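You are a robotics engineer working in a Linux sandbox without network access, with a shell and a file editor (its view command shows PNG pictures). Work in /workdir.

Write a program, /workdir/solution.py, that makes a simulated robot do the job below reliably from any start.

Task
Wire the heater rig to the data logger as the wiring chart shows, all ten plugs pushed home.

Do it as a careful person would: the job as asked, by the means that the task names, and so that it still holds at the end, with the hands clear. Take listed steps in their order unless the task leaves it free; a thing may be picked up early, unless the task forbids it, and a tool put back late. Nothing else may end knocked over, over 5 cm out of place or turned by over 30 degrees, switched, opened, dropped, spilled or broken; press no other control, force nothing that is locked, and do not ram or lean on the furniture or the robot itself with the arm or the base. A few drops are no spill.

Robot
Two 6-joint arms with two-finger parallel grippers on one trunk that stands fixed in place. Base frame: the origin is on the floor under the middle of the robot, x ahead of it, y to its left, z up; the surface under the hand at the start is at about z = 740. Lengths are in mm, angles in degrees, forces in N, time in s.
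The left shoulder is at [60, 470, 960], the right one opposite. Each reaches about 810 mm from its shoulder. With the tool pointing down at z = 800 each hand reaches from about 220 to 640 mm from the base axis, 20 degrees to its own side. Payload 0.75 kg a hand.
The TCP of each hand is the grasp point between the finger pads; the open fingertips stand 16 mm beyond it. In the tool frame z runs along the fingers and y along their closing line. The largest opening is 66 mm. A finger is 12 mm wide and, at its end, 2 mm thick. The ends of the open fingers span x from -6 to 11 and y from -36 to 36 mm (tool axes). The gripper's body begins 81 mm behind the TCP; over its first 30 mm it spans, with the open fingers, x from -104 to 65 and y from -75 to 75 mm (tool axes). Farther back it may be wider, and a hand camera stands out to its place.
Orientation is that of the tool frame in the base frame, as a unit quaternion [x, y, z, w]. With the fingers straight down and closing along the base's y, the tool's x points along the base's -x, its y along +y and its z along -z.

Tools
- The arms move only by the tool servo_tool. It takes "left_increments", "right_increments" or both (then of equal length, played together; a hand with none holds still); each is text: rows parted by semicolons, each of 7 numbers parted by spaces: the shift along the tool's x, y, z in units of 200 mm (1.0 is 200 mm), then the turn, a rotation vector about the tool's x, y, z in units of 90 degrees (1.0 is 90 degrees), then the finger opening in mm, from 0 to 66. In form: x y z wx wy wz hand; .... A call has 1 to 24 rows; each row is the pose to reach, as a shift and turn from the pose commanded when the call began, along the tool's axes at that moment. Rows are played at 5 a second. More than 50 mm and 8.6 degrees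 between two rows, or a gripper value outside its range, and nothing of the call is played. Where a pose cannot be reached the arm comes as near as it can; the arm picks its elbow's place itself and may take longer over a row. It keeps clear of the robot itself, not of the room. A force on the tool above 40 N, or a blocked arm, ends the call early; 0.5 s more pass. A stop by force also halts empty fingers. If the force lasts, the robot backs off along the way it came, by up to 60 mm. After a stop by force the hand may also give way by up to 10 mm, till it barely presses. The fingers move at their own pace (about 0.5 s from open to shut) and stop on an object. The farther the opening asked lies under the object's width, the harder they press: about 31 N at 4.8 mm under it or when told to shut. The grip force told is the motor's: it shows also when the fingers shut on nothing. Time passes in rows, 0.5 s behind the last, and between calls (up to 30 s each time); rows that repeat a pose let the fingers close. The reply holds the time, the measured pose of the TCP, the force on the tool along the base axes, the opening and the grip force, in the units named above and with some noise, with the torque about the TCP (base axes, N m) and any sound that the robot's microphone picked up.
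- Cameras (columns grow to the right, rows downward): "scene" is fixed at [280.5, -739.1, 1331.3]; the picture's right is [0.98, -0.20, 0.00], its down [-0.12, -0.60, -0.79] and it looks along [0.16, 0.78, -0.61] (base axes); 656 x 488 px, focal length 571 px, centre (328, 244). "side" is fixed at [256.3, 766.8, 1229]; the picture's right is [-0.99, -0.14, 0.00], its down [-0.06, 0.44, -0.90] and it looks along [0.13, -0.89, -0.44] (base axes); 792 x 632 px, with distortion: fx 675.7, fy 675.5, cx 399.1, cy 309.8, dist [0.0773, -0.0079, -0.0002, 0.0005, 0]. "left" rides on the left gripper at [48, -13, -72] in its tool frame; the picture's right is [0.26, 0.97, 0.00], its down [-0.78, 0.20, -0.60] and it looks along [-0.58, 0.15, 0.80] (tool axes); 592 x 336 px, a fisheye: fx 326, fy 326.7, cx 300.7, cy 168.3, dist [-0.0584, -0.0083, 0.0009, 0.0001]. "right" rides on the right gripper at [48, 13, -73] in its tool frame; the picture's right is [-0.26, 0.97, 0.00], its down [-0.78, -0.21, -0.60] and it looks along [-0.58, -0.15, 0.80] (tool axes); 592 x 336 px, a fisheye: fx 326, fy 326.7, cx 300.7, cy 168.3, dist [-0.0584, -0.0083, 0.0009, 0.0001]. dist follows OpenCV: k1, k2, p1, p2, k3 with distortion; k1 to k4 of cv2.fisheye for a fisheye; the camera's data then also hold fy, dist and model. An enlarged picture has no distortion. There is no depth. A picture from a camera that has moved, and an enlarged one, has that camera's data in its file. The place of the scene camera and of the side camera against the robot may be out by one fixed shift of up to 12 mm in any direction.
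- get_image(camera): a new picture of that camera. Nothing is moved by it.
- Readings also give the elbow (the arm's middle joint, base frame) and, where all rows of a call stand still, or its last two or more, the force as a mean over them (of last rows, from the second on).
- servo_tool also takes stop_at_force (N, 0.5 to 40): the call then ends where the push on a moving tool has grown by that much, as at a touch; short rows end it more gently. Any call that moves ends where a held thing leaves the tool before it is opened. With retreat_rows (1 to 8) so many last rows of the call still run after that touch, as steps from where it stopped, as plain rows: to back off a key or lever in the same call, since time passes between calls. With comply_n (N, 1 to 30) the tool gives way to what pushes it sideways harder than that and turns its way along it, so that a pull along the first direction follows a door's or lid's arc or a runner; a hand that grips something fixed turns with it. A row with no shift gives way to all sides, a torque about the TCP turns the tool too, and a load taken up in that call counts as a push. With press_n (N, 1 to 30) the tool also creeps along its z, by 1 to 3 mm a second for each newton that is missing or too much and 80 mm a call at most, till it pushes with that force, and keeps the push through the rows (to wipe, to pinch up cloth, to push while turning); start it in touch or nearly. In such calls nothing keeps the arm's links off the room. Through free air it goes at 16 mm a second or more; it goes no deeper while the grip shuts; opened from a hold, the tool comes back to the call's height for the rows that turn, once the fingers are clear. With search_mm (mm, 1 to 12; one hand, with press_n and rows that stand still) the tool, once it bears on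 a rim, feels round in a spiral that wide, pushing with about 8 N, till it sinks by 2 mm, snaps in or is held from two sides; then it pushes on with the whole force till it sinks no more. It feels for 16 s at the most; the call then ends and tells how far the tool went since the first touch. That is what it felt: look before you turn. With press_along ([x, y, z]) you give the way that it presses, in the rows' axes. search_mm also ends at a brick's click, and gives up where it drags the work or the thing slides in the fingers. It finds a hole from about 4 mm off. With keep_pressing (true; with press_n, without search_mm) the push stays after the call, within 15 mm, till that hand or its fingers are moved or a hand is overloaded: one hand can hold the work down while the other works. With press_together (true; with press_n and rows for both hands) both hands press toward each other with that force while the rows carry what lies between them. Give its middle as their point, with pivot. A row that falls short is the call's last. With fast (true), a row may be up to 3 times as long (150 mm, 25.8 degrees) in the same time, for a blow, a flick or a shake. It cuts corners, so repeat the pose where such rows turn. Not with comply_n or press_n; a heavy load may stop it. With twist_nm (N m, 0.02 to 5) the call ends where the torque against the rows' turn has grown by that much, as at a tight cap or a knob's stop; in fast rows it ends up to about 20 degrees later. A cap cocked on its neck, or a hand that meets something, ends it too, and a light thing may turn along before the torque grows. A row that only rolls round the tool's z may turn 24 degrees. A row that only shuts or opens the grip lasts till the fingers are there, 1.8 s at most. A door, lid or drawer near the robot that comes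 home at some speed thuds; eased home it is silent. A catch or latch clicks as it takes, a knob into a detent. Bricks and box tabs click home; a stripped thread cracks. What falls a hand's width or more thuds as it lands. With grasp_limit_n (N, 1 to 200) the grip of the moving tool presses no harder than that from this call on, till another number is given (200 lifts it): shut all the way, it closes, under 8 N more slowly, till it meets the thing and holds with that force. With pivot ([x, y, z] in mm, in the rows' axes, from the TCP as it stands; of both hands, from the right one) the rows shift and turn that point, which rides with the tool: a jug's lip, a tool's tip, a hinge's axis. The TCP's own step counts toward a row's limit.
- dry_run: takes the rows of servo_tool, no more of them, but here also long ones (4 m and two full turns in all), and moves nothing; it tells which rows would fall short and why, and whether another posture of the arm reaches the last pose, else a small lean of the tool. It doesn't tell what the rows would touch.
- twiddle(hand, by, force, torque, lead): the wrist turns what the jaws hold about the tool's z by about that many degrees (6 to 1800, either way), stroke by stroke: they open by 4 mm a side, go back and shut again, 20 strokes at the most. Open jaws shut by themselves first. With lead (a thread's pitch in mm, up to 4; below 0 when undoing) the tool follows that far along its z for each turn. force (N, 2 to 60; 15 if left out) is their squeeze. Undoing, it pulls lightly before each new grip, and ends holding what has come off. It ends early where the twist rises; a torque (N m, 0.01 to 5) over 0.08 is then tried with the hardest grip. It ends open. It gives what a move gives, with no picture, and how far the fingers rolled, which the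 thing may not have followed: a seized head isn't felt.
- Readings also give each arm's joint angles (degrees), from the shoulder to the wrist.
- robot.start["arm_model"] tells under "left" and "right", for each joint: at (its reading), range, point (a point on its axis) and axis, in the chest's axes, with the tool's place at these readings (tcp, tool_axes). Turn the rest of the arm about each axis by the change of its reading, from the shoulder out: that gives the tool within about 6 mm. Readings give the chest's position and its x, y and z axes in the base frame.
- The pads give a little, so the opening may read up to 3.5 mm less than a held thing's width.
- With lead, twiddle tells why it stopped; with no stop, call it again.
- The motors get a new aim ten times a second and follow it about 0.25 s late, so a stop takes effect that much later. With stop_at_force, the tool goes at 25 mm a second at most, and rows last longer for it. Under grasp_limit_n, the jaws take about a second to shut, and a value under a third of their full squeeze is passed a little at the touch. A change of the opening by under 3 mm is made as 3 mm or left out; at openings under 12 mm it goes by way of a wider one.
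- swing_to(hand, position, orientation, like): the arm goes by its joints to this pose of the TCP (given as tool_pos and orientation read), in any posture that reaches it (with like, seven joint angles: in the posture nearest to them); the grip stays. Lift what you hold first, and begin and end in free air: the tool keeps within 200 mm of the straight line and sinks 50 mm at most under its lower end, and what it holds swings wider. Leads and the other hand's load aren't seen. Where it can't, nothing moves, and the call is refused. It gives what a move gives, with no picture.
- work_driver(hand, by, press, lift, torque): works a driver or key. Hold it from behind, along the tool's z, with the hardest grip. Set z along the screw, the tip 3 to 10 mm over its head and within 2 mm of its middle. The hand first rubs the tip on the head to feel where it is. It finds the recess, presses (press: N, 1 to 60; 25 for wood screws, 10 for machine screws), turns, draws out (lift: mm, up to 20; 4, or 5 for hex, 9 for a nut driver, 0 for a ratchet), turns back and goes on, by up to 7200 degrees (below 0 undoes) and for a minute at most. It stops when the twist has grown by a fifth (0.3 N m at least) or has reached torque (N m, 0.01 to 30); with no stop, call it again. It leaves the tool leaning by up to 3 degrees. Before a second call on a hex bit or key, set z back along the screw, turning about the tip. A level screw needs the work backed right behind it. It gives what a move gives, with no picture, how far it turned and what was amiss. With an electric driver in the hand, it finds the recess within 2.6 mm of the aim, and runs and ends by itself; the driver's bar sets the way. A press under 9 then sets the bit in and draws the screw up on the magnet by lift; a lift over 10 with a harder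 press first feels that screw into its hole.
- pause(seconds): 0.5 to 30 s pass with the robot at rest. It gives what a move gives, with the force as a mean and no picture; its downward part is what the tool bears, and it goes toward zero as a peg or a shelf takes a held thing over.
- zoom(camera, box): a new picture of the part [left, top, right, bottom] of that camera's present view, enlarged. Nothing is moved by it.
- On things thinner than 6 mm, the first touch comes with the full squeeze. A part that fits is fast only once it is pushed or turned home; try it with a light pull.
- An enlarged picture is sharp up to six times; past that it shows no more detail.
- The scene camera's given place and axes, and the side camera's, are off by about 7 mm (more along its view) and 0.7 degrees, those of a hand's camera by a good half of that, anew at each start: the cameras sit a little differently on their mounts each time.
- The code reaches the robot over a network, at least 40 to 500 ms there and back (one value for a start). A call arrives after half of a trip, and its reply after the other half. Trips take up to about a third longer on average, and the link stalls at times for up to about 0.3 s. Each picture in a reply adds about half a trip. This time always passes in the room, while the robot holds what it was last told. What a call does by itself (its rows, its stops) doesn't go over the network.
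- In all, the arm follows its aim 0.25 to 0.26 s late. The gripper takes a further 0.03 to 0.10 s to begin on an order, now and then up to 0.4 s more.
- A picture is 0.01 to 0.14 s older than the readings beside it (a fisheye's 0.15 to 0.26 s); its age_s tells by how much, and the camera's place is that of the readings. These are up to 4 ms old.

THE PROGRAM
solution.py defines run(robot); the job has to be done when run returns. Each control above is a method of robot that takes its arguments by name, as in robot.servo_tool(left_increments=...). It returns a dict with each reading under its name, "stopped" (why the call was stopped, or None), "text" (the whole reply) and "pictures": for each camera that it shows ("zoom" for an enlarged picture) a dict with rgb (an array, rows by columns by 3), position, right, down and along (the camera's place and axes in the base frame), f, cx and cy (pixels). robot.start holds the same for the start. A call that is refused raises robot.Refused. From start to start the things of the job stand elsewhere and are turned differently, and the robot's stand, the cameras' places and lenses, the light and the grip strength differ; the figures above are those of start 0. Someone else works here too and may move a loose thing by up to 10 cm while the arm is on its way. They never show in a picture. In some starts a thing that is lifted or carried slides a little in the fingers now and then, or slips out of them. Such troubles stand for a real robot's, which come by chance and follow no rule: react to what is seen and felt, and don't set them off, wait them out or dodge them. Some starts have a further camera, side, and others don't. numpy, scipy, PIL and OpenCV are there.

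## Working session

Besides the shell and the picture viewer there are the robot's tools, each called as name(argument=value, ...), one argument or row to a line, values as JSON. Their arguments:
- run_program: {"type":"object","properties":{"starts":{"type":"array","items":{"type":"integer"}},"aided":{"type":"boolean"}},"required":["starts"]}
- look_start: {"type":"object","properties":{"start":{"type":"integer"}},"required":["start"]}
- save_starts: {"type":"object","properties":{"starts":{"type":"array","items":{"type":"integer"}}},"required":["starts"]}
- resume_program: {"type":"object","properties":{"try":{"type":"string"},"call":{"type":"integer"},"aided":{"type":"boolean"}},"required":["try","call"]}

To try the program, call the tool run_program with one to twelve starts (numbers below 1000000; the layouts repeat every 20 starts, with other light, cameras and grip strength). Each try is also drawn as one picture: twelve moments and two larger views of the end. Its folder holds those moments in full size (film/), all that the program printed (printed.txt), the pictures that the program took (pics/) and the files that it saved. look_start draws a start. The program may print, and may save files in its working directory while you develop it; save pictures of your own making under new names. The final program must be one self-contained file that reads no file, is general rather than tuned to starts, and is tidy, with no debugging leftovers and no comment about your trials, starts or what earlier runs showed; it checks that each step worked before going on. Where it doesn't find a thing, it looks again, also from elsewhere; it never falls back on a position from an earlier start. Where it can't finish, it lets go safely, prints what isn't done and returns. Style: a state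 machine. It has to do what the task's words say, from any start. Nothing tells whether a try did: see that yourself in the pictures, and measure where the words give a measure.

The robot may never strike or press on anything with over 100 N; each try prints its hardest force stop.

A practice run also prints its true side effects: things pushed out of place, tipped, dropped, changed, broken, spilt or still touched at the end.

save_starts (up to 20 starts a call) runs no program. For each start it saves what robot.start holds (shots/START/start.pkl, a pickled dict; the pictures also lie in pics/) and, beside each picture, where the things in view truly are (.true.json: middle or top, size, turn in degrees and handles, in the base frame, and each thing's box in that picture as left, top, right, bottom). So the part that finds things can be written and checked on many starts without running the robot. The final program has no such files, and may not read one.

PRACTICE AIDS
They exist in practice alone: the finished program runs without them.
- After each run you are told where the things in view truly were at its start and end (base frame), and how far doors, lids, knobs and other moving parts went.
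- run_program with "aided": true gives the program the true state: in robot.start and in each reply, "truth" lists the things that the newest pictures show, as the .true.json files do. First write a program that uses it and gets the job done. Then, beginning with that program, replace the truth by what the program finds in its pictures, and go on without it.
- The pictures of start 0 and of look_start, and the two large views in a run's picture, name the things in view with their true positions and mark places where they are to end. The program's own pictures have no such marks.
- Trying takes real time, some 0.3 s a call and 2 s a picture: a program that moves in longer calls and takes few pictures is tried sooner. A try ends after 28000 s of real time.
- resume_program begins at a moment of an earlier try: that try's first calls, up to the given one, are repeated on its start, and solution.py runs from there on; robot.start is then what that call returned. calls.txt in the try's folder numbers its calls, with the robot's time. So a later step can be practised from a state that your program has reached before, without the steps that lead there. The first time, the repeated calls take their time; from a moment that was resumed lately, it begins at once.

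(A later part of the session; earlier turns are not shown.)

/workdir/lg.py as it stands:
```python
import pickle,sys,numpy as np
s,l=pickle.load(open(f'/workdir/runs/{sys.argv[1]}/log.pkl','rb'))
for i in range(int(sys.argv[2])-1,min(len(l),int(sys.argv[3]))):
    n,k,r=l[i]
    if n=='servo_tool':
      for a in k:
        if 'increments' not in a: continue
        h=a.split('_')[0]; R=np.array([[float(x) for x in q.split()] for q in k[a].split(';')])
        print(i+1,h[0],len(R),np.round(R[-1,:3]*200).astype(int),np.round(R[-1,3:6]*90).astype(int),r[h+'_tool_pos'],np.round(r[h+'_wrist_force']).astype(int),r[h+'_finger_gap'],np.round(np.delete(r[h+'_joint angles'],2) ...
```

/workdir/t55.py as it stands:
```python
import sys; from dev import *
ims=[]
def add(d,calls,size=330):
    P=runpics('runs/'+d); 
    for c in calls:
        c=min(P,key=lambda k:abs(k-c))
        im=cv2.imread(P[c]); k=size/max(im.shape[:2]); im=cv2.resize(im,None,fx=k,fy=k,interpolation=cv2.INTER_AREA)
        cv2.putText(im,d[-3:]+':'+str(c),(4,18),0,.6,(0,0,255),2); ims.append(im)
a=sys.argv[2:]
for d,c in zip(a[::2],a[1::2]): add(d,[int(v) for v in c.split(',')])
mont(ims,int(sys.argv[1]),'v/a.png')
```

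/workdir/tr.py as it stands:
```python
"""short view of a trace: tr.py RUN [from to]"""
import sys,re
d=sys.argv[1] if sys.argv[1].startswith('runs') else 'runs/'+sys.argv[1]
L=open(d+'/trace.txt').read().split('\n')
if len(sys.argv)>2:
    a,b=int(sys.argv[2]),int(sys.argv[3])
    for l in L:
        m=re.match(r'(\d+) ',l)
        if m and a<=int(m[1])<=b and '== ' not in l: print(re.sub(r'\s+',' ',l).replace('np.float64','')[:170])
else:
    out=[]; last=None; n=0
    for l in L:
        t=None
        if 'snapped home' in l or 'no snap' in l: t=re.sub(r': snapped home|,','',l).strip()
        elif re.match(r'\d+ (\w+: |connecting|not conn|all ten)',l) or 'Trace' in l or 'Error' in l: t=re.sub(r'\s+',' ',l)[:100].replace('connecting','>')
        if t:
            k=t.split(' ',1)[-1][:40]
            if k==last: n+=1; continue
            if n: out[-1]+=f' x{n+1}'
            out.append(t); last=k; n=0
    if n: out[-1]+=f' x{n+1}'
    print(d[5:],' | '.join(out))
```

run_program(
  starts=[160,180,129,149,161,181,124,127,134,118,130,136],
  aided=false,
)

```text
start 160: the program ran to its end; ended at 969 s after 534 calls; force stops 0; side effects: none; picture: runs/024_start160/film.png
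truly, at the start (base frame, mm): thermocouple lead middle [314.0, -8.0, 742.0]; thermocouple plug middle [312.0, 242.0, 746.0], turned 0.0 degrees; thermocouple plug middle [315.0, -257.0, 746.0], turned -180.0 degrees; thermocouple lead middle [350.0, -82.0, 742.0]; thermocouple plug middle [358.0, 167.0, 746.0], turned 1.0 degrees; thermocouple plug middle [330.0, -330.0, 746.0], turned 175.0 degrees; thermocouple lead middle [395.0, 32.0, 742.0]; thermocouple plug middle [375.0, 280.0, 746.0], turned 4.0 degrees; thermocouple plug middle [412.0, -217.0, 746.0], turned -176.0 degrees; heater lead middle [438.0, -86.0, 743.0]; heater plug middle [491.0, 147.0, 746.0], turned -10.0 degrees; heater plug middle [425.0, -328.0, 746.0], turned 173.0 degrees; fan lead middle [459.0, 65.0, 742.0]; fan plug middle [450.0, 315.0, 746.0], turned 2.0 degrees; fan plug middle [471.0, -184.0, 746.0], turned -178.0 degrees
truly, at the end (base frame, mm): thermocouple lead middle [396.0, 19.0, 756.0]; thermocouple plug middle [522.0, 120.0, 776.0], turned -90.0 degrees; thermocouple plug middle [522.0, -80.0, 776.0], turned -90.0 degrees; thermocouple lead middle [421.0, 39.0, 757.0]; thermocouple plug middle [522.0, 210.0, 776.0], turned -90.0 degrees; thermocouple plug middle [522.0, -125.0, 776.0], turned -90.0 degrees; thermocouple lead middle [428.0, -12.0, 755.0]; thermocouple plug middle [522.0, 165.0, 776.0], turned -90.0 degrees; thermocouple plug middle [522.0, -170.0, 776.0], turned -90.0 degrees; heater lead middle [425.0, -83.0, 754.0]; heater plug middle [521.0, 75.0, 776.0], turned -90.0 degrees; heater plug middle [521.0, -260.0, 776.0], turned -90.0 degrees; fan lead middle [417.0, -68.0, 756.0]; fan plug middle [523.0, 30.0, 776.0], turned -90.0 degrees; fan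 plug middle [523.0, -215.0, 776.0], turned -90.0 degrees; antistatic foam pad middle [370.0, -720.0, 810.0]
home 10 setbacks 0 real s 1090

start 180: the program ran to its end; ended at 774 s after 495 calls; force stops 0; side effects: none; picture: runs/024_start180/film.png
truly, at the start (base frame, mm): thermocouple lead middle [314.0, -8.0, 742.0]; thermocouple plug middle [312.0, 242.0, 746.0], turned 0.0 degrees; thermocouple plug middle [315.0, -257.0, 746.0], turned -180.0 degrees; thermocouple lead middle [350.0, -82.0, 742.0]; thermocouple plug middle [358.0, 167.0, 746.0], turned 1.0 degrees; thermocouple plug middle [330.0, -330.0, 746.0], turned 175.0 degrees; thermocouple lead middle [395.0, 32.0, 742.0]; thermocouple plug middle [375.0, 280.0, 746.0], turned 4.0 degrees; thermocouple plug middle [412.0, -217.0, 746.0], turned -176.0 degrees; heater lead middle [438.0, -86.0, 743.0]; heater plug middle [491.0, 147.0, 746.0], turned -10.0 degrees; heater plug middle [425.0, -328.0, 746.0], turned 173.0 degrees; fan lead middle [459.0, 65.0, 742.0]; fan plug middle [450.0, 315.0, 746.0], turned 2.0 degrees; fan plug middle [471.0, -184.0, 746.0], turned -178.0 degrees
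truly, at the end (base frame, mm): thermocouple lead middle [396.0, 18.0, 756.0]; thermocouple plug middle [522.0, 120.0, 776.0], turned -90.0 degrees; thermocouple plug middle [522.0, -80.0, 776.0], turned -90.0 degrees; thermocouple lead middle [420.0, 40.0, 757.0]; thermocouple plug middle [522.0, 210.0, 776.0], turned -90.0 degrees; thermocouple plug middle [522.0, -125.0, 776.0], turned -90.0 degrees; thermocouple lead middle [424.0, -8.0, 755.0]; thermocouple plug middle [522.0, 165.0, 776.0], turned -90.0 degrees; thermocouple plug middle [522.0, -170.0, 776.0], turned -90.0 degrees; heater lead middle [423.0, -85.0, 755.0]; heater plug middle [521.0, 75.0, 776.0], turned -90.0 degrees; heater plug middle [521.0, -260.0, 776.0], turned -90.0 degrees; fan lead middle [414.0, -72.0, 755.0]; fan plug middle [523.0, 30.0, 776.0], turned -90.0 degrees; fan plug middle [523.0, -215.0, 776.0], turned -90.0 degrees; antistatic foam pad middle [370.0, -720.0, 810.0]
home 10 setbacks 0 real s 962

start 129: the program ran to its end; ended at 921 s after 558 calls; force stops 0; side effects: none; picture: runs/024_start129/film.png
truly, at the start (base frame, mm): thermocouple lead middle [279.0, 6.0, 742.0]; thermocouple plug middle [286.0, 255.0, 746.0], turned -1.0 degrees; thermocouple plug middle [273.0, -243.0, 746.0], turned 178.0 degrees; thermocouple lead middle [317.0, -113.0, 742.0]; thermocouple plug middle [322.0, 136.0, 746.0], turned -1.0 degrees; thermocouple plug middle [315.0, -363.0, 746.0], turned 179.0 degrees; thermocouple lead middle [343.0, 33.0, 742.0]; thermocouple plug middle [342.0, 283.0, 746.0], turned 0.0 degrees; thermocouple plug middle [342.0, -216.0, 746.0], turned -180.0 degrees; heater lead middle [440.0, -129.0, 742.0]; heater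 plug middle [453.0, 118.0, 746.0], turned -3.0 degrees; heater plug middle [431.0, -377.0, 746.0], turned 177.0 degrees; fan lead middle [468.0, 77.0, 742.0]; fan plug middle [485.0, 326.0, 746.0], turned -4.0 degrees; fan plug middle [454.0, -173.0, 746.0], turned 177.0 degrees; wiring chart middle [703.0, 17.0, 906.0], turned -93.0 degrees
truly, at the end (base frame, mm): thermocouple lead middle [346.0, 17.0, 756.0]; thermocouple plug middle [472.0, 120.0, 776.0], turned -90.0 degrees; thermocouple plug middle [472.0, -80.0, 776.0], turned -90.0 degrees; thermocouple lead middle [372.0, 43.0, 756.0]; thermocouple plug middle [472.0, 210.0, 776.0], turned -90.0 degrees; thermocouple plug middle [472.0, -125.0, 776.0], turned -90.0 degrees; thermocouple lead middle [372.0, -4.0, 755.0]; thermocouple plug middle [472.0, 165.0, 776.0], turned -90.0 degrees; thermocouple plug middle [472.0, -170.0, 776.0], turned -90.0 degrees; heater lead middle [395.0, -102.0, 752.0]; heater plug middle [471.0, 75.0, 776.0], turned -90.0 degrees; heater plug middle [471.0, -260.0, 776.0], turned -90.0 degrees; fan lead middle [376.0, -63.0, 757.0]; fan plug middle [473.0, 30.0, 776.0], turned -90.0 degrees; fan plug middle [473.0, -215.0, 776.0], turned -90.0 degrees; antistatic foam pad middle [320.0, -720.0, 810.0]
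home 10 setbacks 1 real s 1025

start 149: the program ran to its end; ended at 794 s after 495 calls; force stops 0; side effects: none; picture: runs/024_start149/film.png
truly, at the start (base frame, mm): thermocouple lead middle [279.0, 6.0, 742.0]; thermocouple plug middle [286.0, 255.0, 746.0], turned -1.0 degrees; thermocouple plug middle [273.0, -243.0, 746.0], turned 178.0 degrees; thermocouple lead middle [317.0, -113.0, 742.0]; thermocouple plug middle [322.0, 136.0, 746.0], turned -1.0 degrees; thermocouple plug middle [315.0, -363.0, 746.0], turned 179.0 degrees; thermocouple lead middle [343.0, 33.0, 742.0]; thermocouple plug middle [342.0, 283.0, 746.0], turned 0.0 degrees; thermocouple plug middle [342.0, -216.0, 746.0], turned -180.0 degrees; heater lead middle [440.0, -129.0, 742.0]; heater plug middle [453.0, 118.0, 746.0], turned -3.0 degrees; heater plug middle [431.0, -377.0, 746.0], turned 177.0 degrees; fan lead middle [468.0, 77.0, 742.0]; fan plug middle [485.0, 326.0, 746.0], turned -4.0 degrees; fan plug middle [454.0, -173.0, 746.0], turned 177.0 degrees; wiring chart middle [703.0, 17.0, 906.0], turned -93.0 degrees
truly, at the end (base frame, mm): thermocouple lead middle [346.0, 20.0, 756.0]; thermocouple plug middle [472.0, 120.0, 776.0], turned -90.0 degrees; thermocouple plug middle [472.0, -80.0, 776.0], turned -90.0 degrees; thermocouple lead middle [372.0, 43.0, 756.0]; thermocouple plug middle [472.0, 210.0, 776.0], turned -90.0 degrees; thermocouple plug middle [472.0, -125.0, 776.0], turned -90.0 degrees; thermocouple lead middle [372.0, -4.0, 755.0]; thermocouple plug middle [472.0, 165.0, 776.0], turned -90.0 degrees; thermocouple plug middle [472.0, -170.0, 776.0], turned -90.0 degrees; heater lead middle [406.0, -70.0,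 762.0]; heater plug middle [471.0, 75.0, 776.0], turned -90.0 degrees; heater plug middle [471.0, -260.0, 776.0], turned -90.0 degrees; fan lead middle [392.0, -71.0, 755.0]; fan plug middle [473.0, 30.0, 776.0], turned -90.0 degrees; fan plug middle [473.0, -215.0, 776.0], turned -90.0 degrees; antistatic foam pad middle [320.0, -720.0, 810.0]
home 10 setbacks 0 real s 960

start 161: the program ran to its end; ended at 795 s after 513 calls; force stops 0; side effects: none; picture: runs/024_start161/film.png
truly, at the start (base frame, mm): thermocouple lead middle [268.0, -32.0, 742.0]; thermocouple plug middle [265.0, 218.0, 746.0], turned 1.0 degrees; thermocouple plug middle [271.0, -281.0, 746.0], turned -179.0 degrees; thermocouple lead middle [332.0, -119.0, 743.0]; thermocouple plug middle [322.0, 130.0, 746.0], turned 0.0 degrees; thermocouple plug middle [376.0, -363.0, 746.0], turned -164.0 degrees; thermocouple lead middle [368.0, -16.0, 742.0]; thermocouple plug middle [382.0, 232.0, 746.0], turned -3.0 degrees; thermocouple plug middle [403.0, -258.0, 746.0], turned -157.0 degrees; heater lead middle [349.0, -209.0, 743.0]; heater plug middle [385.0, 30.0, 746.0], turned 3.0 degrees; heater plug middle [305.0, -451.0, 746.0], turned 171.0 degrees; fan lead middle [461.0, 6.0, 742.0]; fan plug middle [480.0, 255.0, 746.0], turned -4.0 degrees; fan plug middle [444.0, -243.0, 746.0], turned 176.0 degrees; wiring chart middle [696.0, -136.0, 906.0], turned -91.0 degrees
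truly, at the end (base frame, mm): thermocouple lead middle [346.0, -31.0, 756.0]; thermocouple plug middle [472.0, 70.0, 776.0], turned -90.0 degrees; thermocouple plug middle [472.0, -130.0, 776.0], turned -90.0 degrees; thermocouple lead middle [378.0, -14.0, 756.0]; thermocouple plug middle [472.0, 160.0, 776.0], turned -90.0 degrees; thermocouple plug middle [472.0, -175.0, 776.0], turned -90.0 degrees; thermocouple lead middle [379.0, -62.0, 752.0]; thermocouple plug middle [472.0, 115.0, 776.0], turned -90.0 degrees; thermocouple plug middle [472.0, -220.0, 776.0], turned -90.0 degrees; heater lead middle [379.0, -135.0, 755.0]; heater plug middle [471.0, 25.0, 776.0], turned -90.0 degrees; heater plug middle [471.0, -310.0, 776.0], turned -90.0 degrees; fan lead middle [404.0, -95.0, 754.0]; fan plug middle [473.0, -20.0, 776.0], turned -90.0 degrees; fan plug middle [473.0, -265.0, 776.0], turned -90.0 degrees; wiring chart middle [696.0, -136.0, 906.0], turned -91.0 degrees
home 10 setbacks 0 real s 1001

start 181: the program ran to its end; ended at 898 s after 518 calls; force stops 0; side effects: none; picture: runs/024_start181/film.png
truly, at the start (base frame, mm): thermocouple lead middle [268.0, -32.0, 742.0]; thermocouple plug middle [265.0, 218.0, 746.0], turned 1.0 degrees; thermocouple plug middle [271.0, -281.0, 746.0], turned -179.0 degrees; thermocouple lead middle [332.0, -119.0, 743.0]; thermocouple plug middle [322.0, 130.0, 746.0], turned 0.0 degrees; thermocouple plug middle [376.0, -363.0, 746.0], turned -164.0 degrees; thermocouple lead middle [368.0, -16.0, 742.0]; thermocouple plug middle [382.0, 232.0, 746.0], turned -3.0 degrees; thermocouple plug middle [403.0, -258.0, 746.0], turned -157.0 degrees; heater lead middle [349.0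, -209.0, 743.0]; heater plug middle [385.0, 30.0, 746.0], turned 3.0 degrees; heater plug middle [305.0, -451.0, 746.0], turned 171.0 degrees; fan lead middle [461.0, 6.0, 742.0]; fan plug middle [480.0, 255.0, 746.0], turned -4.0 degrees; fan plug middle [444.0, -243.0, 746.0], turned 176.0 degrees; wiring chart middle [696.0, -136.0, 906.0], turned -91.0 degrees
truly, at the end (base frame, mm): thermocouple lead middle [346.0, -32.0, 756.0]; thermocouple plug middle [472.0, 70.0, 776.0], turned -90.0 degrees; thermocouple plug middle [472.0, -130.0, 776.0], turned -90.0 degrees; thermocouple lead middle [375.0, -13.0, 757.0]; thermocouple plug middle [472.0, 160.0, 776.0], turned -90.0 degrees; thermocouple plug middle [472.0, -175.0, 776.0], turned -90.0 degrees; thermocouple lead middle [386.0, -61.0, 755.0]; thermocouple plug middle [472.0, 115.0, 776.0], turned -90.0 degrees; thermocouple plug middle [472.0, -220.0, 776.0], turned -90.0 degrees; heater lead middle [381.0, -142.0, 754.0]; heater plug middle [471.0, 25.0, 776.0], turned -90.0 degrees; heater plug middle [471.0, -310.0, 776.0], turned -89.0 degrees; fan lead middle [405.0, -96.0, 754.0]; fan plug middle [473.0, -20.0, 776.0], turned -90.0 degrees; fan plug middle [473.0, -265.0, 776.0], turned -90.0 degrees; wiring chart middle [696.0, -136.0, 906.0], turned -91.0 degrees
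home 10 setbacks 0 real s 1113

start 124: the program ran to its end; ended at 939 s after 512 calls; force stops 0; side effects: none; picture: runs/024_start124/film.png
truly, at the start (base frame, mm): thermocouple lead middle [324.0, 25.0, 742.0]; thermocouple plug middle [319.0, 275.0, 746.0], turned 1.0 degrees; thermocouple plug middle [328.0, -224.0, 746.0], turned -179.0 degrees; thermocouple lead middle [356.0, -104.0, 742.0]; thermocouple plug middle [373.0, 145.0, 746.0], turned -4.0 degrees; thermocouple plug middle [340.0, -353.0, 746.0], turned 176.0 degrees; thermocouple lead middle [419.0, 21.0, 742.0]; thermocouple plug middle [428.0, 269.0, 746.0], turned -10.0 degrees; thermocouple plug middle [414.0, -228.0, 746.0], turned 178.0 degrees; heater lead middle [440.0, -73.0, 742.0]; heater plug middle [438.0, 175.0, 746.0], turned 4.0 degrees; heater plug middle [443.0, -321.0, 746.0], turned -179.0 degrees; fan lead middle [493.0, -62.0, 742.0]; fan plug middle [509.0, 187.0, 746.0], turned -3.0 degrees; fan plug middle [479.0, -312.0, 746.0], turned 177.0 degrees
truly, at the end (base frame, mm): thermocouple lead middle [396.0, 18.0, 756.0]; thermocouple plug middle [522.0, 120.0, 776.0], turned -90.0 degrees; thermocouple plug middle [522.0, -80.0, 776.0], turned -90.0 degrees; thermocouple lead middle [420.0, 43.0, 758.0]; thermocouple plug middle [522.0, 210.0, 776.0], turned -90.0 degrees; thermocouple plug middle [522.0, -125.0, 776.0], turned -90.0 degrees; thermocouple lead middle [424.0, 1.0, 753.0]; thermocouple plug middle [522.0, 165.0, 776.0], turned -90.0 degrees; thermocouple plug middle [522.0, -170.0, 776.0], turned -90.0 degrees; heater lead middle [434.0, -91.0, 753.0]; heater plug middle [521.0, 75.0, 776.0], turned -90.0 degrees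; heater plug middle [521.0, -260.0, 776.0], turned -90.0 degrees; fan lead middle [425.0, -70.0, 755.0]; fan plug middle [523.0, 30.0, 776.0], turned -90.0 degrees; fan plug middle [523.0, -215.0, 776.0], turned -90.0 degrees; antistatic foam pad middle [370.0, -720.0, 810.0]
home 10 setbacks 1 real s 1057

start 127: the program ran to its end; ended at 770 s after 573 calls; force stops 0; side effects: none; picture: runs/024_start127/film.png
truly, at the start (base frame, mm): thermocouple lead middle [227.0, 49.0, 742.0]; thermocouple plug middle [227.0, 298.0, 746.0], turned 0.0 degrees; thermocouple plug middle [226.0, -201.0, 746.0], turned 180.0 degrees; thermocouple lead middle [248.0, -26.0, 742.0]; thermocouple plug middle [260.0, 222.0, 746.0], turned -3.0 degrees; thermocouple plug middle [237.0, -276.0, 746.0], turned 176.0 degrees; thermocouple lead middle [307.0, 79.0, 742.0]; thermocouple plug middle [312.0, 329.0, 746.0], turned -1.0 degrees; thermocouple plug middle [300.0, -170.0, 746.0], turned 179.0 degrees; heater lead middle [368.0, -111.0, 743.0]; heater plug middle [389.0, 135.0, 747.0], turned -4.0 degrees; heater plug middle [346.0, -358.0, 746.0], turned 175.0 degrees; fan lead middle [388.0, 2.0, 742.0]; fan plug middle [377.0, 252.0, 746.0], turned 3.0 degrees; fan plug middle [402.0, -247.0, 746.0], turned -177.0 degrees; wiring chart middle [652.0, -124.0, 906.0], turned -89.0 degrees
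truly, at the end (base frame, mm): thermocouple lead middle [296.0, 19.0, 756.0]; thermocouple plug middle [422.0, 120.0, 776.0], turned -90.0 degrees; thermocouple plug middle [422.0, -80.0, 776.0], turned -90.0 degrees; thermocouple lead middle [321.0, 40.0, 757.0]; thermocouple plug middle [422.0, 210.0, 776.0], turned -90.0 degrees; thermocouple plug middle [422.0, -125.0, 776.0], turned -90.0 degrees; thermocouple lead middle [326.0, 4.0, 753.0]; thermocouple plug middle [422.0, 165.0, 776.0], turned -90.0 degrees; thermocouple plug middle [422.0, -170.0, 776.0], turned -90.0 degrees; heater lead middle [322.0, -91.0, 754.0]; heater plug middle [421.0, 75.0, 776.0], turned -90.0 degrees; heater plug middle [421.0, -260.0, 776.0], turned -90.0 degrees; fan lead middle [341.0, -59.0, 756.0]; fan plug middle [423.0, 30.0, 776.0], turned -91.0 degrees; fan plug middle [423.0, -215.0, 776.0], turned -90.0 degrees; wiring chart middle [652.0, -124.0, 906.0], turned -89.0 degrees
home 10 setbacks 0 real s 913

start 134: the program ran to its end; ended at 830 s after 605 calls; force stops 0; side effects: none; picture: runs/024_start134/film.png
truly, at the start (base frame, mm): thermocouple lead middle [219.0, -45.0, 742.0]; thermocouple plug middle [216.0, 204.0, 746.0], turned 1.0 degrees; thermocouple plug middle [223.0, -295.0, 746.0], turned -179.0 degrees; thermocouple lead middle [290.0, -74.0, 742.0]; thermocouple plug middle [283.0, 175.0, 746.0], turned 2.0 degrees; thermocouple plug middle [299.0, -324.0, 746.0], turned -178.0 degrees; thermocouple lead middle [323.0, 81.0, 742.0]; thermocouple plug middle [344.0, 330.0, 746.0], turned -5.0 degrees; thermocouple plug middle [320.0, -168.0, 746.0], turned -174.0 degrees; heater lead middle [359.0, -163.0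, 742.0]; heater plug middle [350.0, 85.0, 746.0], turned 2.0 degrees; heater plug middle [367.0, -410.0, 746.0], turned -178.0 degrees; fan lead middle [415.0, 83.0, 743.0]; fan plug middle [456.0, 329.0, 746.0], turned -9.0 degrees; fan plug middle [376.0, -164.0, 746.0], turned 171.0 degrees; wiring chart middle [654.0, 6.0, 906.0], turned -87.0 degrees
truly, at the end (base frame, mm): thermocouple lead middle [296.0, 25.0, 756.0]; thermocouple plug middle [422.0, 120.0, 776.0], turned -90.0 degrees; thermocouple plug middle [422.0, -80.0, 776.0], turned -90.0 degrees; thermocouple lead middle [322.0, 39.0, 757.0]; thermocouple plug middle [422.0, 210.0, 776.0], turned -90.0 degrees; thermocouple plug middle [422.0, -125.0, 776.0], turned -90.0 degrees; thermocouple lead middle [323.0, -1.0, 754.0]; thermocouple plug middle [422.0, 165.0, 776.0], turned -90.0 degrees; thermocouple plug middle [422.0, -170.0, 776.0], turned -90.0 degrees; heater lead middle [324.0, -87.0, 754.0]; heater plug middle [421.0, 75.0, 776.0], turned -90.0 degrees; heater plug middle [421.0, -260.0, 776.0], turned -90.0 degrees; fan lead middle [313.0, -85.0, 752.0]; fan plug middle [423.0, 30.0, 776.0], turned -90.0 degrees; fan plug middle [423.0, -215.0, 776.0], turned -90.0 degrees; antistatic foam pad middle [400.0, -717.0, 813.0]
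home 10 setbacks 0 real s 1042

start 118: the program ran to its end; ended at 773 s after 497 calls; force stops 0; side effects: none; picture: runs/024_start118/film.png
truly, at the start (base frame, mm): thermocouple lead middle [289.0, 63.0, 742.0]; thermocouple plug middle [306.0, 312.0, 746.0], turned -4.0 degrees; thermocouple plug middle [272.0, -186.0, 746.0], turned 176.0 degrees; thermocouple lead middle [441.0, -160.0, 743.0]; thermocouple plug middle [447.0, 89.0, 746.0], turned 3.0 degrees; thermocouple plug middle [435.0, -409.0, 746.0], turned 179.0 degrees; thermocouple lead middle [428.0, 100.0, 744.0]; thermocouple plug middle [408.0, 344.0, 746.0], turned 8.0 degrees; thermocouple plug middle [463.0, -140.0, 749.0], turned -176.0 degrees; heater lead middle [390.0, -130.0, 742.0]; heater plug middle [400.0, 118.0, 746.0], turned -1.0 degrees; heater plug middle [379.0, -377.0, 746.0], turned 178.0 degrees; fan lead middle [428.0, 29.0, 744.0]; fan plug middle [400.0, 275.0, 746.0], turned 1.0 degrees; fan plug middle [457.0, -216.0, 747.0], turned -171.0 degrees; wiring chart middle [705.0, 19.0, 906.0], turned -87.0 degrees
truly, at the end (base frame, mm): thermocouple lead middle [372.0, -4.0, 755.0]; thermocouple plug middle [472.0, 165.0, 776.0], turned -90.0 degrees; thermocouple plug middle [472.0, -170.0, 776.0], turned -90.0 degrees; thermocouple lead middle [408.0, -35.0, 758.0]; thermocouple plug middle [472.0, 120.0, 776.0], turned -90.0 degrees; thermocouple plug middle [472.0, -80.0, 776.0], turned -90.0 degrees; thermocouple lead middle [393.0, 53.0, 753.0]; thermocouple plug middle [472.0, 210.0, 776.0], turned -90.0 degrees; thermocouple plug middle [472.0, -125.0, 776.0], turned -90.0 degrees; heater lead middle [380.0, -104.0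, 752.0]; heater plug middle [471.0, 75.0, 776.0], turned -90.0 degrees; heater plug middle [471.0, -260.0, 776.0], turned -90.0 degrees; fan lead middle [404.0, -43.0, 756.0]; fan plug middle [473.0, 30.0, 776.0], turned -90.0 degrees; fan plug middle [473.0, -215.0, 776.0], turned -90.0 degrees; antistatic foam pad middle [320.0, -720.0, 810.0]
home 10 setbacks 0 real s 1042

start 130: the program ran to its end; ended at 779 s after 511 calls; force stops 0; side effects: none; picture: runs/024_start130/film.png
truly, at the start (base frame, mm): thermocouple lead middle [340.0, 75.0, 742.0]; thermocouple plug middle [350.0, 325.0, 746.0], turned -2.0 degrees; thermocouple plug middle [331.0, -174.0, 746.0], turned 178.0 degrees; thermocouple lead middle [363.0, -56.0, 742.0]; thermocouple plug middle [370.0, 193.0, 746.0], turned -1.0 degrees; thermocouple plug middle [358.0, -305.0, 746.0], turned 179.0 degrees; thermocouple lead middle [394.0, 72.0, 742.0]; thermocouple plug middle [398.0, 321.0, 746.0], turned -1.0 degrees; thermocouple plug middle [389.0, -178.0, 746.0], turned 179.0 degrees; heater lead middle [434.0, -102.0, 742.0]; heater plug middle [446.0, 146.0, 746.0], turned -3.0 degrees; heater plug middle [420.0, -349.0, 746.0], turned 177.0 degrees; fan lead middle [480.0, -1.0, 742.0]; fan plug middle [494.0, 248.0, 746.0], turned -3.0 degrees; fan plug middle [467.0, -251.0, 746.0], turned 177.0 degrees
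truly, at the end (base frame, mm): thermocouple lead middle [396.0, 18.0, 756.0]; thermocouple plug middle [522.0, 120.0, 776.0], turned -90.0 degrees; thermocouple plug middle [522.0, -80.0, 776.0], turned -90.0 degrees; thermocouple lead middle [421.0, 43.0, 758.0]; thermocouple plug middle [522.0, 210.0, 776.0], turned -90.0 degrees; thermocouple plug middle [522.0, -125.0, 776.0], turned -90.0 degrees; thermocouple lead middle [422.0, -5.0, 755.0]; thermocouple plug middle [522.0, 165.0, 776.0], turned -90.0 degrees; thermocouple plug middle [522.0, -170.0, 776.0], turned -90.0 degrees; heater lead middle [427.0, -97.0, 753.0]; heater plug middle [521.0, 75.0, 776.0], turned -90.0 degrees; heater plug middle [521.0, -260.0, 776.0], turned -90.0 degrees; fan lead middle [412.0, -84.0, 755.0]; fan plug middle [523.0, 30.0, 776.0], turned -90.0 degrees; fan plug middle [523.0, -215.0, 776.0], turned -90.0 degrees; antistatic foam pad middle [370.0, -720.0, 810.0]
home 10 setbacks 0 real s 939

start 136: the program ran to its end; ended at 732 s after 512 calls; force stops 0; side effects: none; picture: runs/024_start136/film.png
truly, at the start (base frame, mm): thermocouple lead middle [455.0, 115.0, 742.0]; thermocouple plug middle [415.0, 361.0, 746.0], turned 9.0 degrees; thermocouple plug middle [483.0, -133.0, 746.0], turned -179.0 degrees; thermocouple lead middle [353.0, -49.0, 742.0]; thermocouple plug middle [366.0, 197.0, 746.0], turned -2.0 degrees; thermocouple plug middle [350.0, -295.0, 746.0], turned 177.0 degrees; thermocouple lead middle [344.0, 21.0, 743.0]; thermocouple plug middle [329.0, 263.0, 746.0], turned -5.0 degrees; thermocouple plug middle [395.0, -213.0, 746.0], turned -177.0 degrees; heater lead middle [424.0, -98.0, 742.0]; heater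 plug middle [427.0, 149.0, 746.0], turned -1.0 degrees; heater plug middle [419.0, -346.0, 746.0], turned 179.0 degrees; fan lead middle [503.0, -88.0, 742.0]; fan plug middle [503.0, 162.0, 746.0], turned 0.0 degrees; fan plug middle [506.0, -338.0, 746.0], turned -180.0 degrees
truly, at the end (base frame, mm): thermocouple lead middle [423.0, -6.0, 754.0]; thermocouple plug middle [522.0, 165.0, 776.0], turned -90.0 degrees; thermocouple plug middle [522.0, -170.0, 776.0], turned -90.0 degrees; thermocouple lead middle [397.0, 21.0, 756.0]; thermocouple plug middle [522.0, 120.0, 776.0], turned -90.0 degrees; thermocouple plug middle [522.0, -80.0, 776.0], turned -90.0 degrees; thermocouple lead middle [422.0, 39.0, 756.0]; thermocouple plug middle [522.0, 210.0, 776.0], turned -90.0 degrees; thermocouple plug middle [522.0, -125.0, 776.0], turned -90.0 degrees; heater lead middle [422.0, -90.0, 755.0]; heater plug middle [521.0, 75.0, 776.0], turned -90.0 degrees; heater plug middle [521.0, -260.0, 776.0], turned -90.0 degrees; fan lead middle [464.0, -115.0, 757.0]; fan plug middle [523.0, 30.0, 776.0], turned -90.0 degrees; fan plug middle [523.0, -215.0, 776.0], turned -90.0 degrees; antistatic foam pad middle [370.0, -720.0, 810.0]
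home 10 setbacks 0 real s 1009
```

```bash
cd /workdir; rm -rf v/src_run024; cp -r src v/src_run024; for s in 160 180 129 149 161 181 124 127 134 118 130 136; do echo "$s: $(grep -E "^[0-9]+ (\w+: |== (regrip|check|pull_out|peel|brush))|grip \S+ \[.*False" runs/024_start$s/trace.txt | grep -v -E "snapped home|True, " | sed -E 's/ roll 0.*//; s/, False.*//; s/== (\w+) [0-9]+ [0-9]+/\1/' | cut -c1-90 | tr '\n' '|')"; done
```

```text
160: 210 brush CH 3|217 grip 4.1 [-9, 0, 0, 0, 3.0, 4.0|487 check 24 V|507 check 24 V|
180: 204 brush CH 3|211 grip 4.2 [-9, 0, 0, 0, 3.0, 4.0|
129: 123 brush HEATER|155 carry: stopped in row 6 (left hand): the held thing left the tool; the commanded pose |231 brush CH 3|239 grip 4.1 [-9, 0, 0, 0, 3.0, 4.0|531 check FAN|
149: 162 regrip HEATER|
161: 144 brush CH 3|150 grip 4.1 [-9, 0, 0, 0, 3.0, 4.0|232 brush HEATER|239 grip 4.2 [-9, 0, 0, 0, 3.0, 4.0|
181: 160 brush CH 3|250 brush HEATER|
124: 48 grip 4.7 [8, 0, -23, 0, 4.0, 0.5|222 brush CH 3|227 brush: stopped in row 3 (right hand): the force on the tool changed by as much as was |235 brush CH 3|
127: 206 brush CH 3|464 grip 4.6 [8, 0, -17, 0, 4.0, 0.5|
134: 46 peel FAN|48 grip 3.7 [17, 15, 0, 180, 4.0, 0.5|502 grip 4.5 [8, 0, -17, 0, 4.0, 0.5|
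118: 
130: 200 brush CH 3|206 brush CH 3|213 brush CH 3|221 grip 6.8 [-9, 0, 0, 0, 3.0, 4.0|321 brush BASE|
136: 148 brush CH 3|
```

```bash
cd /workdir; python tr.py 024_start160 480 540 | cut -c1-100; echo; python tr.py 024_start129 120 185 | cut -c1-130; python tr.py 024_start129 520 560 | cut -c1-100; echo; python tr.py 024_start149 135 175 | cut -c1-120; python t55.py 6 024_start160 217,220,230,486,489,509 024_start129 123,131,135,142,160,533 024_start161 150,153,164,239,242,252 024_start130 221,224,235,238,244,321
```

```text
480 CH 2 gap 0.3 0.74 148 0.93
482 CH 3 gap 0.3 0.74 210 0.93
484 TACHO gap 0.5 0.77 221 1.0
486 24 V gap 1.1 0.63 150 1.0
487 loose []
487 loose []
489 24 V gap 1.1 0.75 157 1.0
492 near 0.71 [ 0.4 0.5 0. 0.1 0.2 -0.1]
496 down 0.5 [ 0.3 -0.3 0.5] [-4.4 -2.2 2.2]
498 24 V [ 9.6 -0.5 0.5] 0.82 16 [-4.8 -1. 3.6]
500 24 V [10.4 0. 0.8] 0.81 15 [ 5.3 3.2 -4.3]
502 24 V [10.5 0.2 0.7] 0.83 17 [-2.9 -1.8 2.9]
503 24 V: pushed in, but no snap was heard
509 24 V gap 0.0 0.74 155 1.0
510 loose []
510 loose []
512 BASE gap 0.2 0.75 145 0.9
514 FIN gap 0.4 0.75 172 0.93
516 AIR gap 0.4 0.75 231 0.9
518 HEATER gap 0.4 0.67 268 1.0
520 FAN gap 0.7 0.74 190 1.0
523 CH 1 gap 0.6 0.74 130 0.93
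525 CH 2 gap 0.3 0.74 141 0.93
527 CH 3 gap 0.3 0.75 224 0.93
529 TACHO gap 0.4 0.76 226 1.0
531 24 V gap -0.1 0.76 151 1.0
532 all ten plugs are home

121 loose [('y', 343, 279, 747, 89, 1.43), ('y', 286, 252, 747, 88, 1.39), ('y', 320, 132, 747, 88, 1.37), ('r', 382, 89, 745, 132
121 loose [('y', 271, -244, 749, -92, 1.4), ('y', 339, -216, 746, -89, 1.4), ('y', 312, -364, 745, -91, 1.39), ('r', 429, -380, 74
121 connecting HEATER to 24 V
123 brush [383. 75.6 755. ] [ 0.7 -0.7 0. ] -21 29 29 0 45
126 swept [ 3.1 -2.5 2.3] [-7.9 6.6 1.7]
129 grip 1.1 [21, 11, -11, 0, 5.5, 1.4, True, False, False] roll 0 [383.2 90.5 746.4] [132.2 -1.1 2.4]
134 near 0.89 [-0.9 -1.4 0.8 -2.6 1. 0.1]
136 near 0.98 [-0.4 0.1 -0.2 1. 0.2 0.3]
139 down 0.1 [0.1 1. 0.1] [ 1.3 -1.2 0.9]
142 slid [ 1. -0. 3.1 -1.4 -1.5 -0.2]
146 grip 0.1 [21, 25, 0, 0, 5.5, 1.4, True, False, False] roll 0 [ 428.6 -379.9 745.6] [-93.1 0.3 -3.3]
149 near 0.84 [ 0.4 0.4 -0.5 1.6 -0.7 -0.3]
151 down -1.0 [-0.9 -0.9 -1. ] [-3. -2.3 2.8]
155 ! stopped in row 6 (left hand): the held thing left the tool; the commanded pose is now the measured one
155 carry: stopped in row 6 (left hand): the held thing left the tool; the commanded pose is now the measured one
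164 grip 1.1 [21, 11, 11, 0, 5.5, 1.4, True, False, False] roll 0 [380.3 97.1 747. ] [127.8 -0.4 1.3]
167 near 0.86 [-1. -0.9 0.5 -0.6 0.6 0. ]
170 down 0.2 [-0.7 -0.2 0.2] [-6.3 6.2 1.5]
173 slid [ 0.7 0.2 1.4 2.9 -0.6 -0. ]
178 HEATER [-32.1 -0.4 7.3] 0.95 0 [-5. 4.6 1.4]
180 HEATER [-14.2 0.3 -0.1] 0.93 31 [-6.4 5.8 1.2]
182 HEATER [-8.3 -1.7 0.9] 0.96 36 [-6.8 6.9 0.7]
184 HEATER [-4. 0.6 -0.3] 0.89 30 [-7.1 6.5 0.7]
522 CH 1 gap 0.0 0.74 116 0.93
524 CH 2 gap 0.4 0.69 175 0.93
526 CH 3 gap 0.3 0.74 217 0.93
528 TACHO gap 0.4 0.75 220 1.0
530 24 V gap 0.1 0.72 134 1.0
531 loose []
531 loose []
533 FAN gap 0.5 0.64 138 1.0
534 loose []
534 loose []
536 BASE gap 0.2 0.75 119 0.93
538 FIN gap 0.5 0.7 157 0.93
540 AIR gap 0.4 0.72 177 0.93
542 HEATER gap 0.2 0.74 176 1.0
544 FAN gap 0.1 0.59 135 1.0
547 CH 1 gap -0.0 0.74 128 0.93
549 CH 2 gap 0.4 0.75 180 0.93
551 CH 3 gap 0.3 0.74 233 0.93
553 TACHO gap 0.4 0.76 221 1.0
555 24 V gap 0.0 0.72 138 1.0
556 all ten plugs are home

139 near 0.72 [ 0.1 0.3 -0.8 1.9 0. 0.3]
141 down 0.6 [ 1.2 -0.2 0.6] [-1.9 1.3 4.3]
149 grip 0.0 [21, 25, 0, 0, 5.5, 1.4, True, False, False] roll 0 [ 427.7 -379.9 746. ] [-93.2 0.5 -2.5]
152 near 0.88 [ 0.4 0.8 -0.2 1.5 -0.3 -0.3]
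154 down -0.9 [ 0.9 0.6 -0.9] [ 0.4 -0.9 2. ]
162 HEATER [-38.7 -10.3 8.1] 0.83 44 [-4.6 -2.1 1. ]
170 grip 0.1 [21, 25, 0, 0, 5.5, 1.4, True, False, False] roll 0 [371.1 48.3 747.1] [-89.8 0.6 -2.6]
174 near 0.88 [ 1.2 1.2 0.2 2. -0.8 0.4]
```

View /workdir/v/a.png

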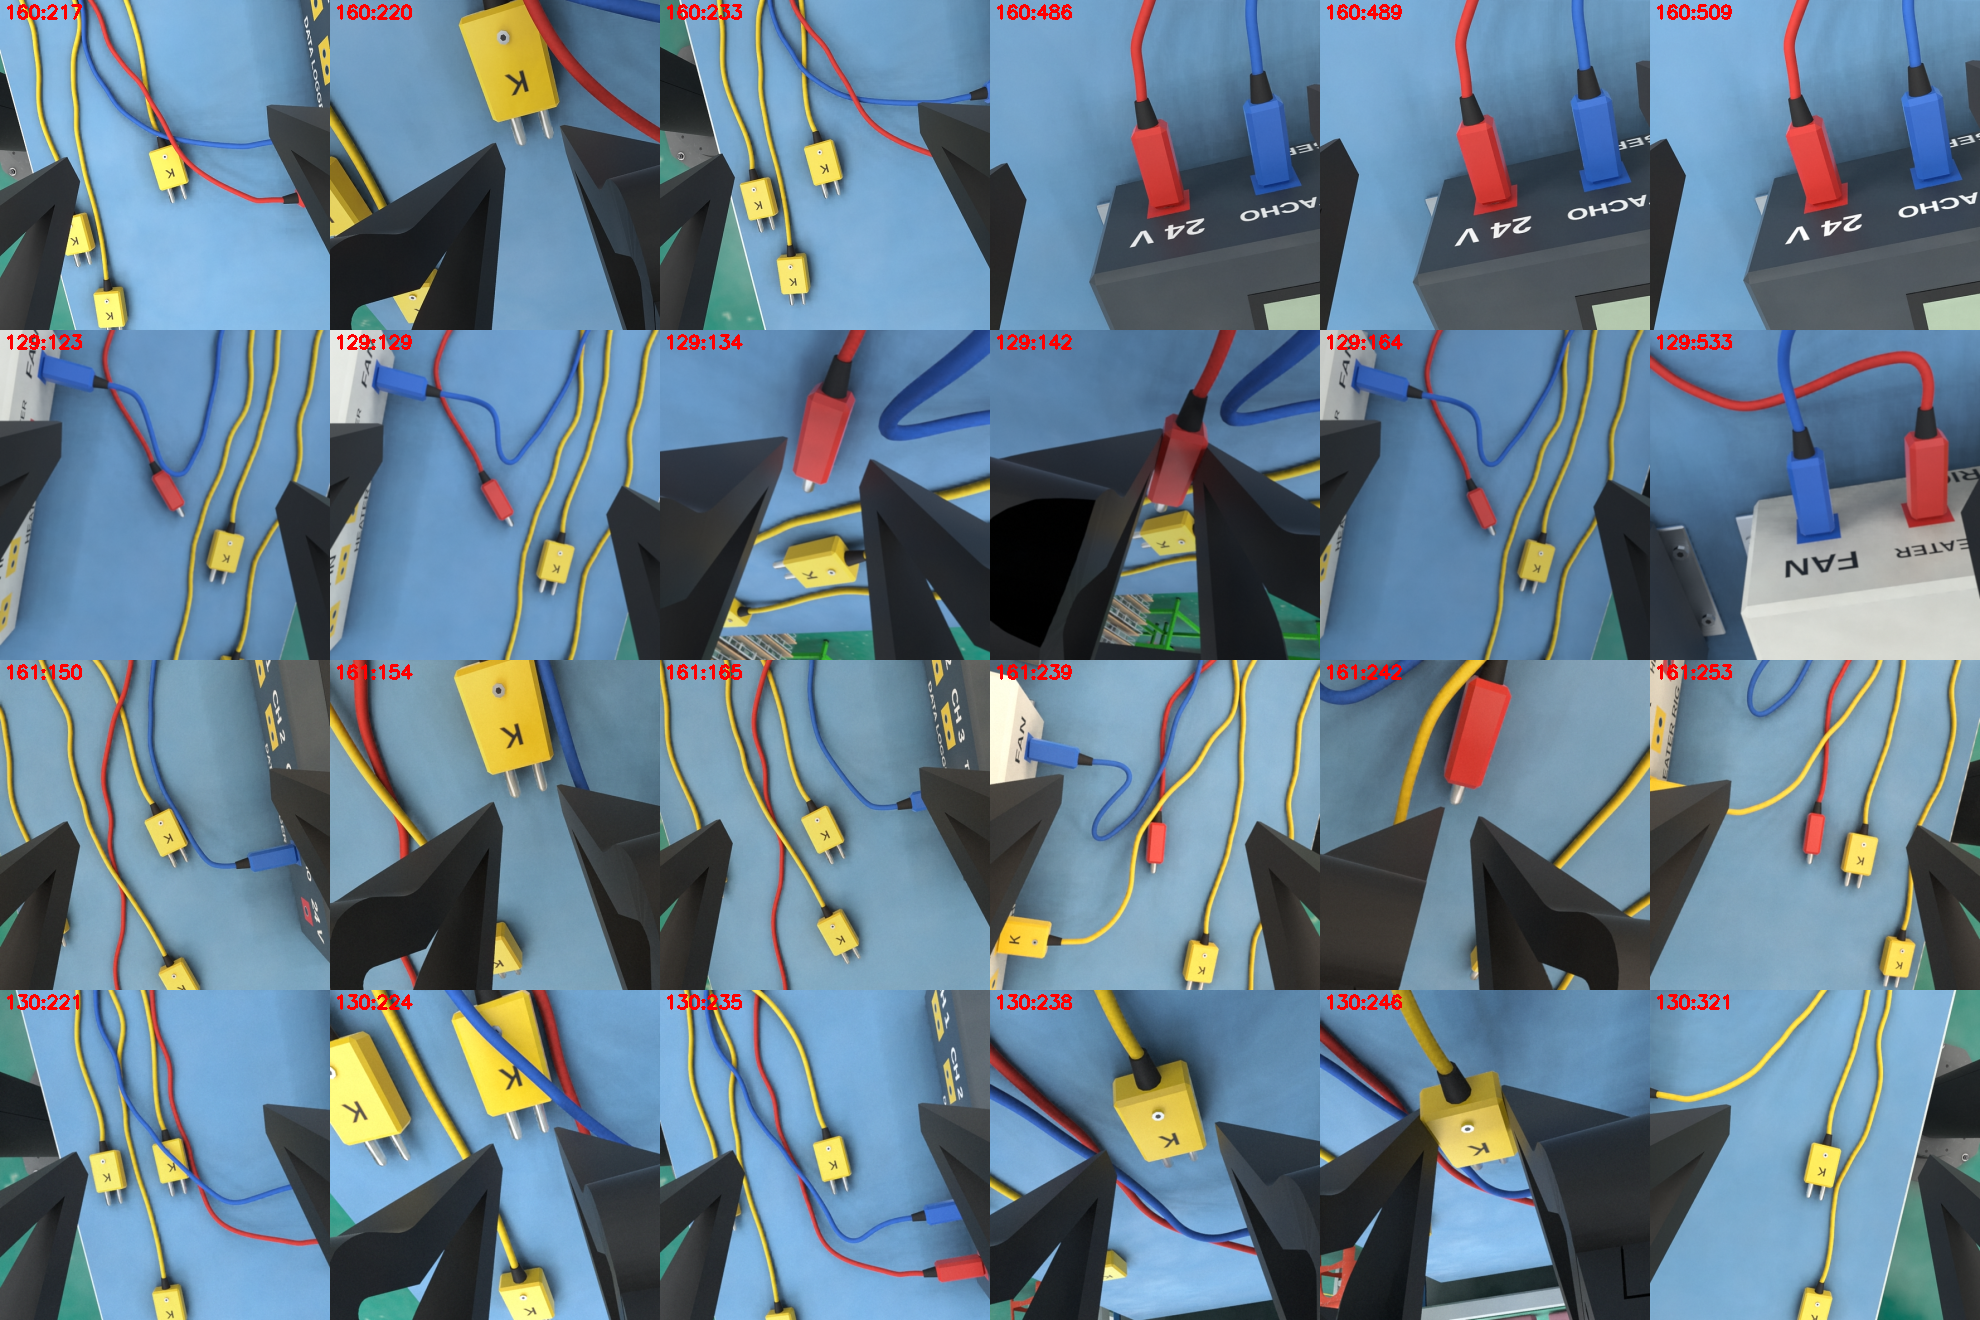

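```bash
cd /workdir; python tr.py 024_start149 120 200 | cut -c1-120 | head -30; python lg.py 024_start149 156 170; python t55.py 4 024_start149 132,139,144,162,170,174,179,185
```

```text
121 FAN [13.4 0.5 0.7] 0.84 0 [-13.4 15.2 6.6]
122 FAN: snapped home
132 loose [('y', 343, 280, 746, 89, 1.44), ('y', 321, 132, 745, 88, 1.42), ('y', 287, 253, 746, 88, 1.42), ('r', 359, 66
132 loose [('y', 311, -363, 746, -91, 1.39), ('y', 271, -244, 749, -92, 1.36), ('y', 339, -216, 747, -90, 1.33), ('r', 4
132 connecting HEATER to 24 V
134 grip 0.3 [21, 18, 0, 0, 5.5, 1.4, True, False, False] roll 0 [359.5 66.4 747.6] [141.4 -1.3 0.6]
139 near 0.72 [ 0.1 0.3 -0.8 1.9 0. 0.3]
141 down 0.6 [ 1.2 -0.2 0.6] [-1.9 1.3 4.3]
149 grip 0.0 [21, 25, 0, 0, 5.5, 1.4, True, False, False] roll 0 [ 427.7 -379.9 746. ] [-93.2 0.5 -2.5]
152 near 0.88 [ 0.4 0.8 -0.2 1.5 -0.3 -0.3]
154 down -0.9 [ 0.9 0.6 -0.9] [ 0.4 -0.9 2. ]
162 HEATER [-38.7 -10.3 8.1] 0.83 44 [-4.6 -2.1 1. ]
170 grip 0.1 [21, 25, 0, 0, 5.5, 1.4, True, False, False] roll 0 [371.1 48.3 747.1] [-89.8 0.6 -2.6]
174 near 0.88 [ 1.2 1.2 0.2 2. -0.8 0.4]
177 down -1.7 [-0.1 0.6 -0.1] [-5. 3.1 2.5]
184 HEATER [-32.1 -0.9 4.7] 0.95 0 [-4.6 5.2 1.9]
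186 HEATER [-14.7 -1. -0.2] 0.99 15 [-4.6 6.5 1.2]
188 HEATER [-8.1 -1.4 -0.4] 0.93 27 [-5.2 5.9 1.8]
190 HEATER [-4.2 0.5 0.8] 0.97 25 [-5.3 4.8 1.5]
193 HEATER [ 3.9 0.1 -0.3] 0.92 29 [-13.7 6.1 2.1]
195 HEATER [ 5.6 -0.1 -0.3] 0.86 33 [-20.3 4.9 4.3]
196 ! heard: snap
197 HEATER [ 9.1 -0.1 -0. ] 0.76 45 [-6.7 4.4 6. ]
199 HEATER [ 9.8 -0.1 -0. ] 0.73 51 [-3.6 0.6 7.4]
200 HEATER: snapped home
156 r 6 [-12   3 -31] [-1  1  0] [427.4, -369.2, 782.8] [ 4  2 -4] 12.7 [ 26  32 105 -25  58 134] 
158 l 6 [ -1  14 -18] [ 0 -1  1] [380.3, 46.4, 817.3] [-8 11  0] 12.7 [  50   65   30    7  104 -167] 
158 r 6 [  0   3 -33] [-1  0  0] [426.8, -357.4, 811.3] [ 1  0 -4] 12.7 [ 27  29 103 -23  63 132] 
159 l 24 [  2 -32  -8] [ -17   19 -125] [396.9, 62.7, 812.5] [  7 -10  -3] 12.7 [ 52  47  64  -5  72 -40] 
159 r 24 [ 22 -16  -7] [-24  -1 -54] [416.0, -327.9, 812.6] [ 4  3 -3] 12.7 [ 33  18 122 -41  36  98] 
160 l 19 [15 14  5] [ -9 -16 -93] [409.3, 72.7, 813.1] [  4 -10  -3] 12.7 [ 54  39  82 -18  50  64] 
160 r 19 [13 10 -6] [-14  -1 -30] [408.7, -303.8, 816.7] [ 3  7 -4] 12.7 [ 32  14 130 -42  18  68] 
161 l 5 [-15  13  34] [-2  1 -1] [421.9, 73.6, 795.9] [-5 -2  1] 12.7 [ 53  42  80 -18  50  63] 
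163 l 8 [ 51   6 -27] [ 1 -1  0] [375.5, 81.0, 801.8] [  4 -14  -3] 12.7 [ 57  36  91 -20  46  70] 
164 l 8 [24  5 45] [-2  1  1] [366.9, 82.2, 767.1] [-1 -8  2] 12.7 [ 58  39  92 -23  41  74] 
165 l 4 [ 1  0 -4] [0 0 0] [365.6, 82.1, 766.0] [  4 -14   0] 20.2 [ 58  39  93 -23  41  74] 
166 l 6 [-18  -3 -40] [ 2 -1  0] [376.7, 100.7, 793.1] [ 3 -5 -3] 21.9 [ 56  35  94 -22  45  72] 
167 l 7 [ 12   3 -63] [0 1 1] [349.4, 102.7, 849.2] [ 3 -4 -3] 21.9 [ 58  27  96 -20  52  72] 
168 l 14 [ -24  237 -126] [ -2  19 -30] [325.0, 332.4, 983.4] [ 2 -2 -2] 65.9 [ 26  -9 115   3  75  56] 
169 l 15 [  77 -253   79] [ 13  27 -59] [388.7, 76.5, 916.6] [-4  5  0] 65.9 [ 41  23  91  31  51 115] 
```

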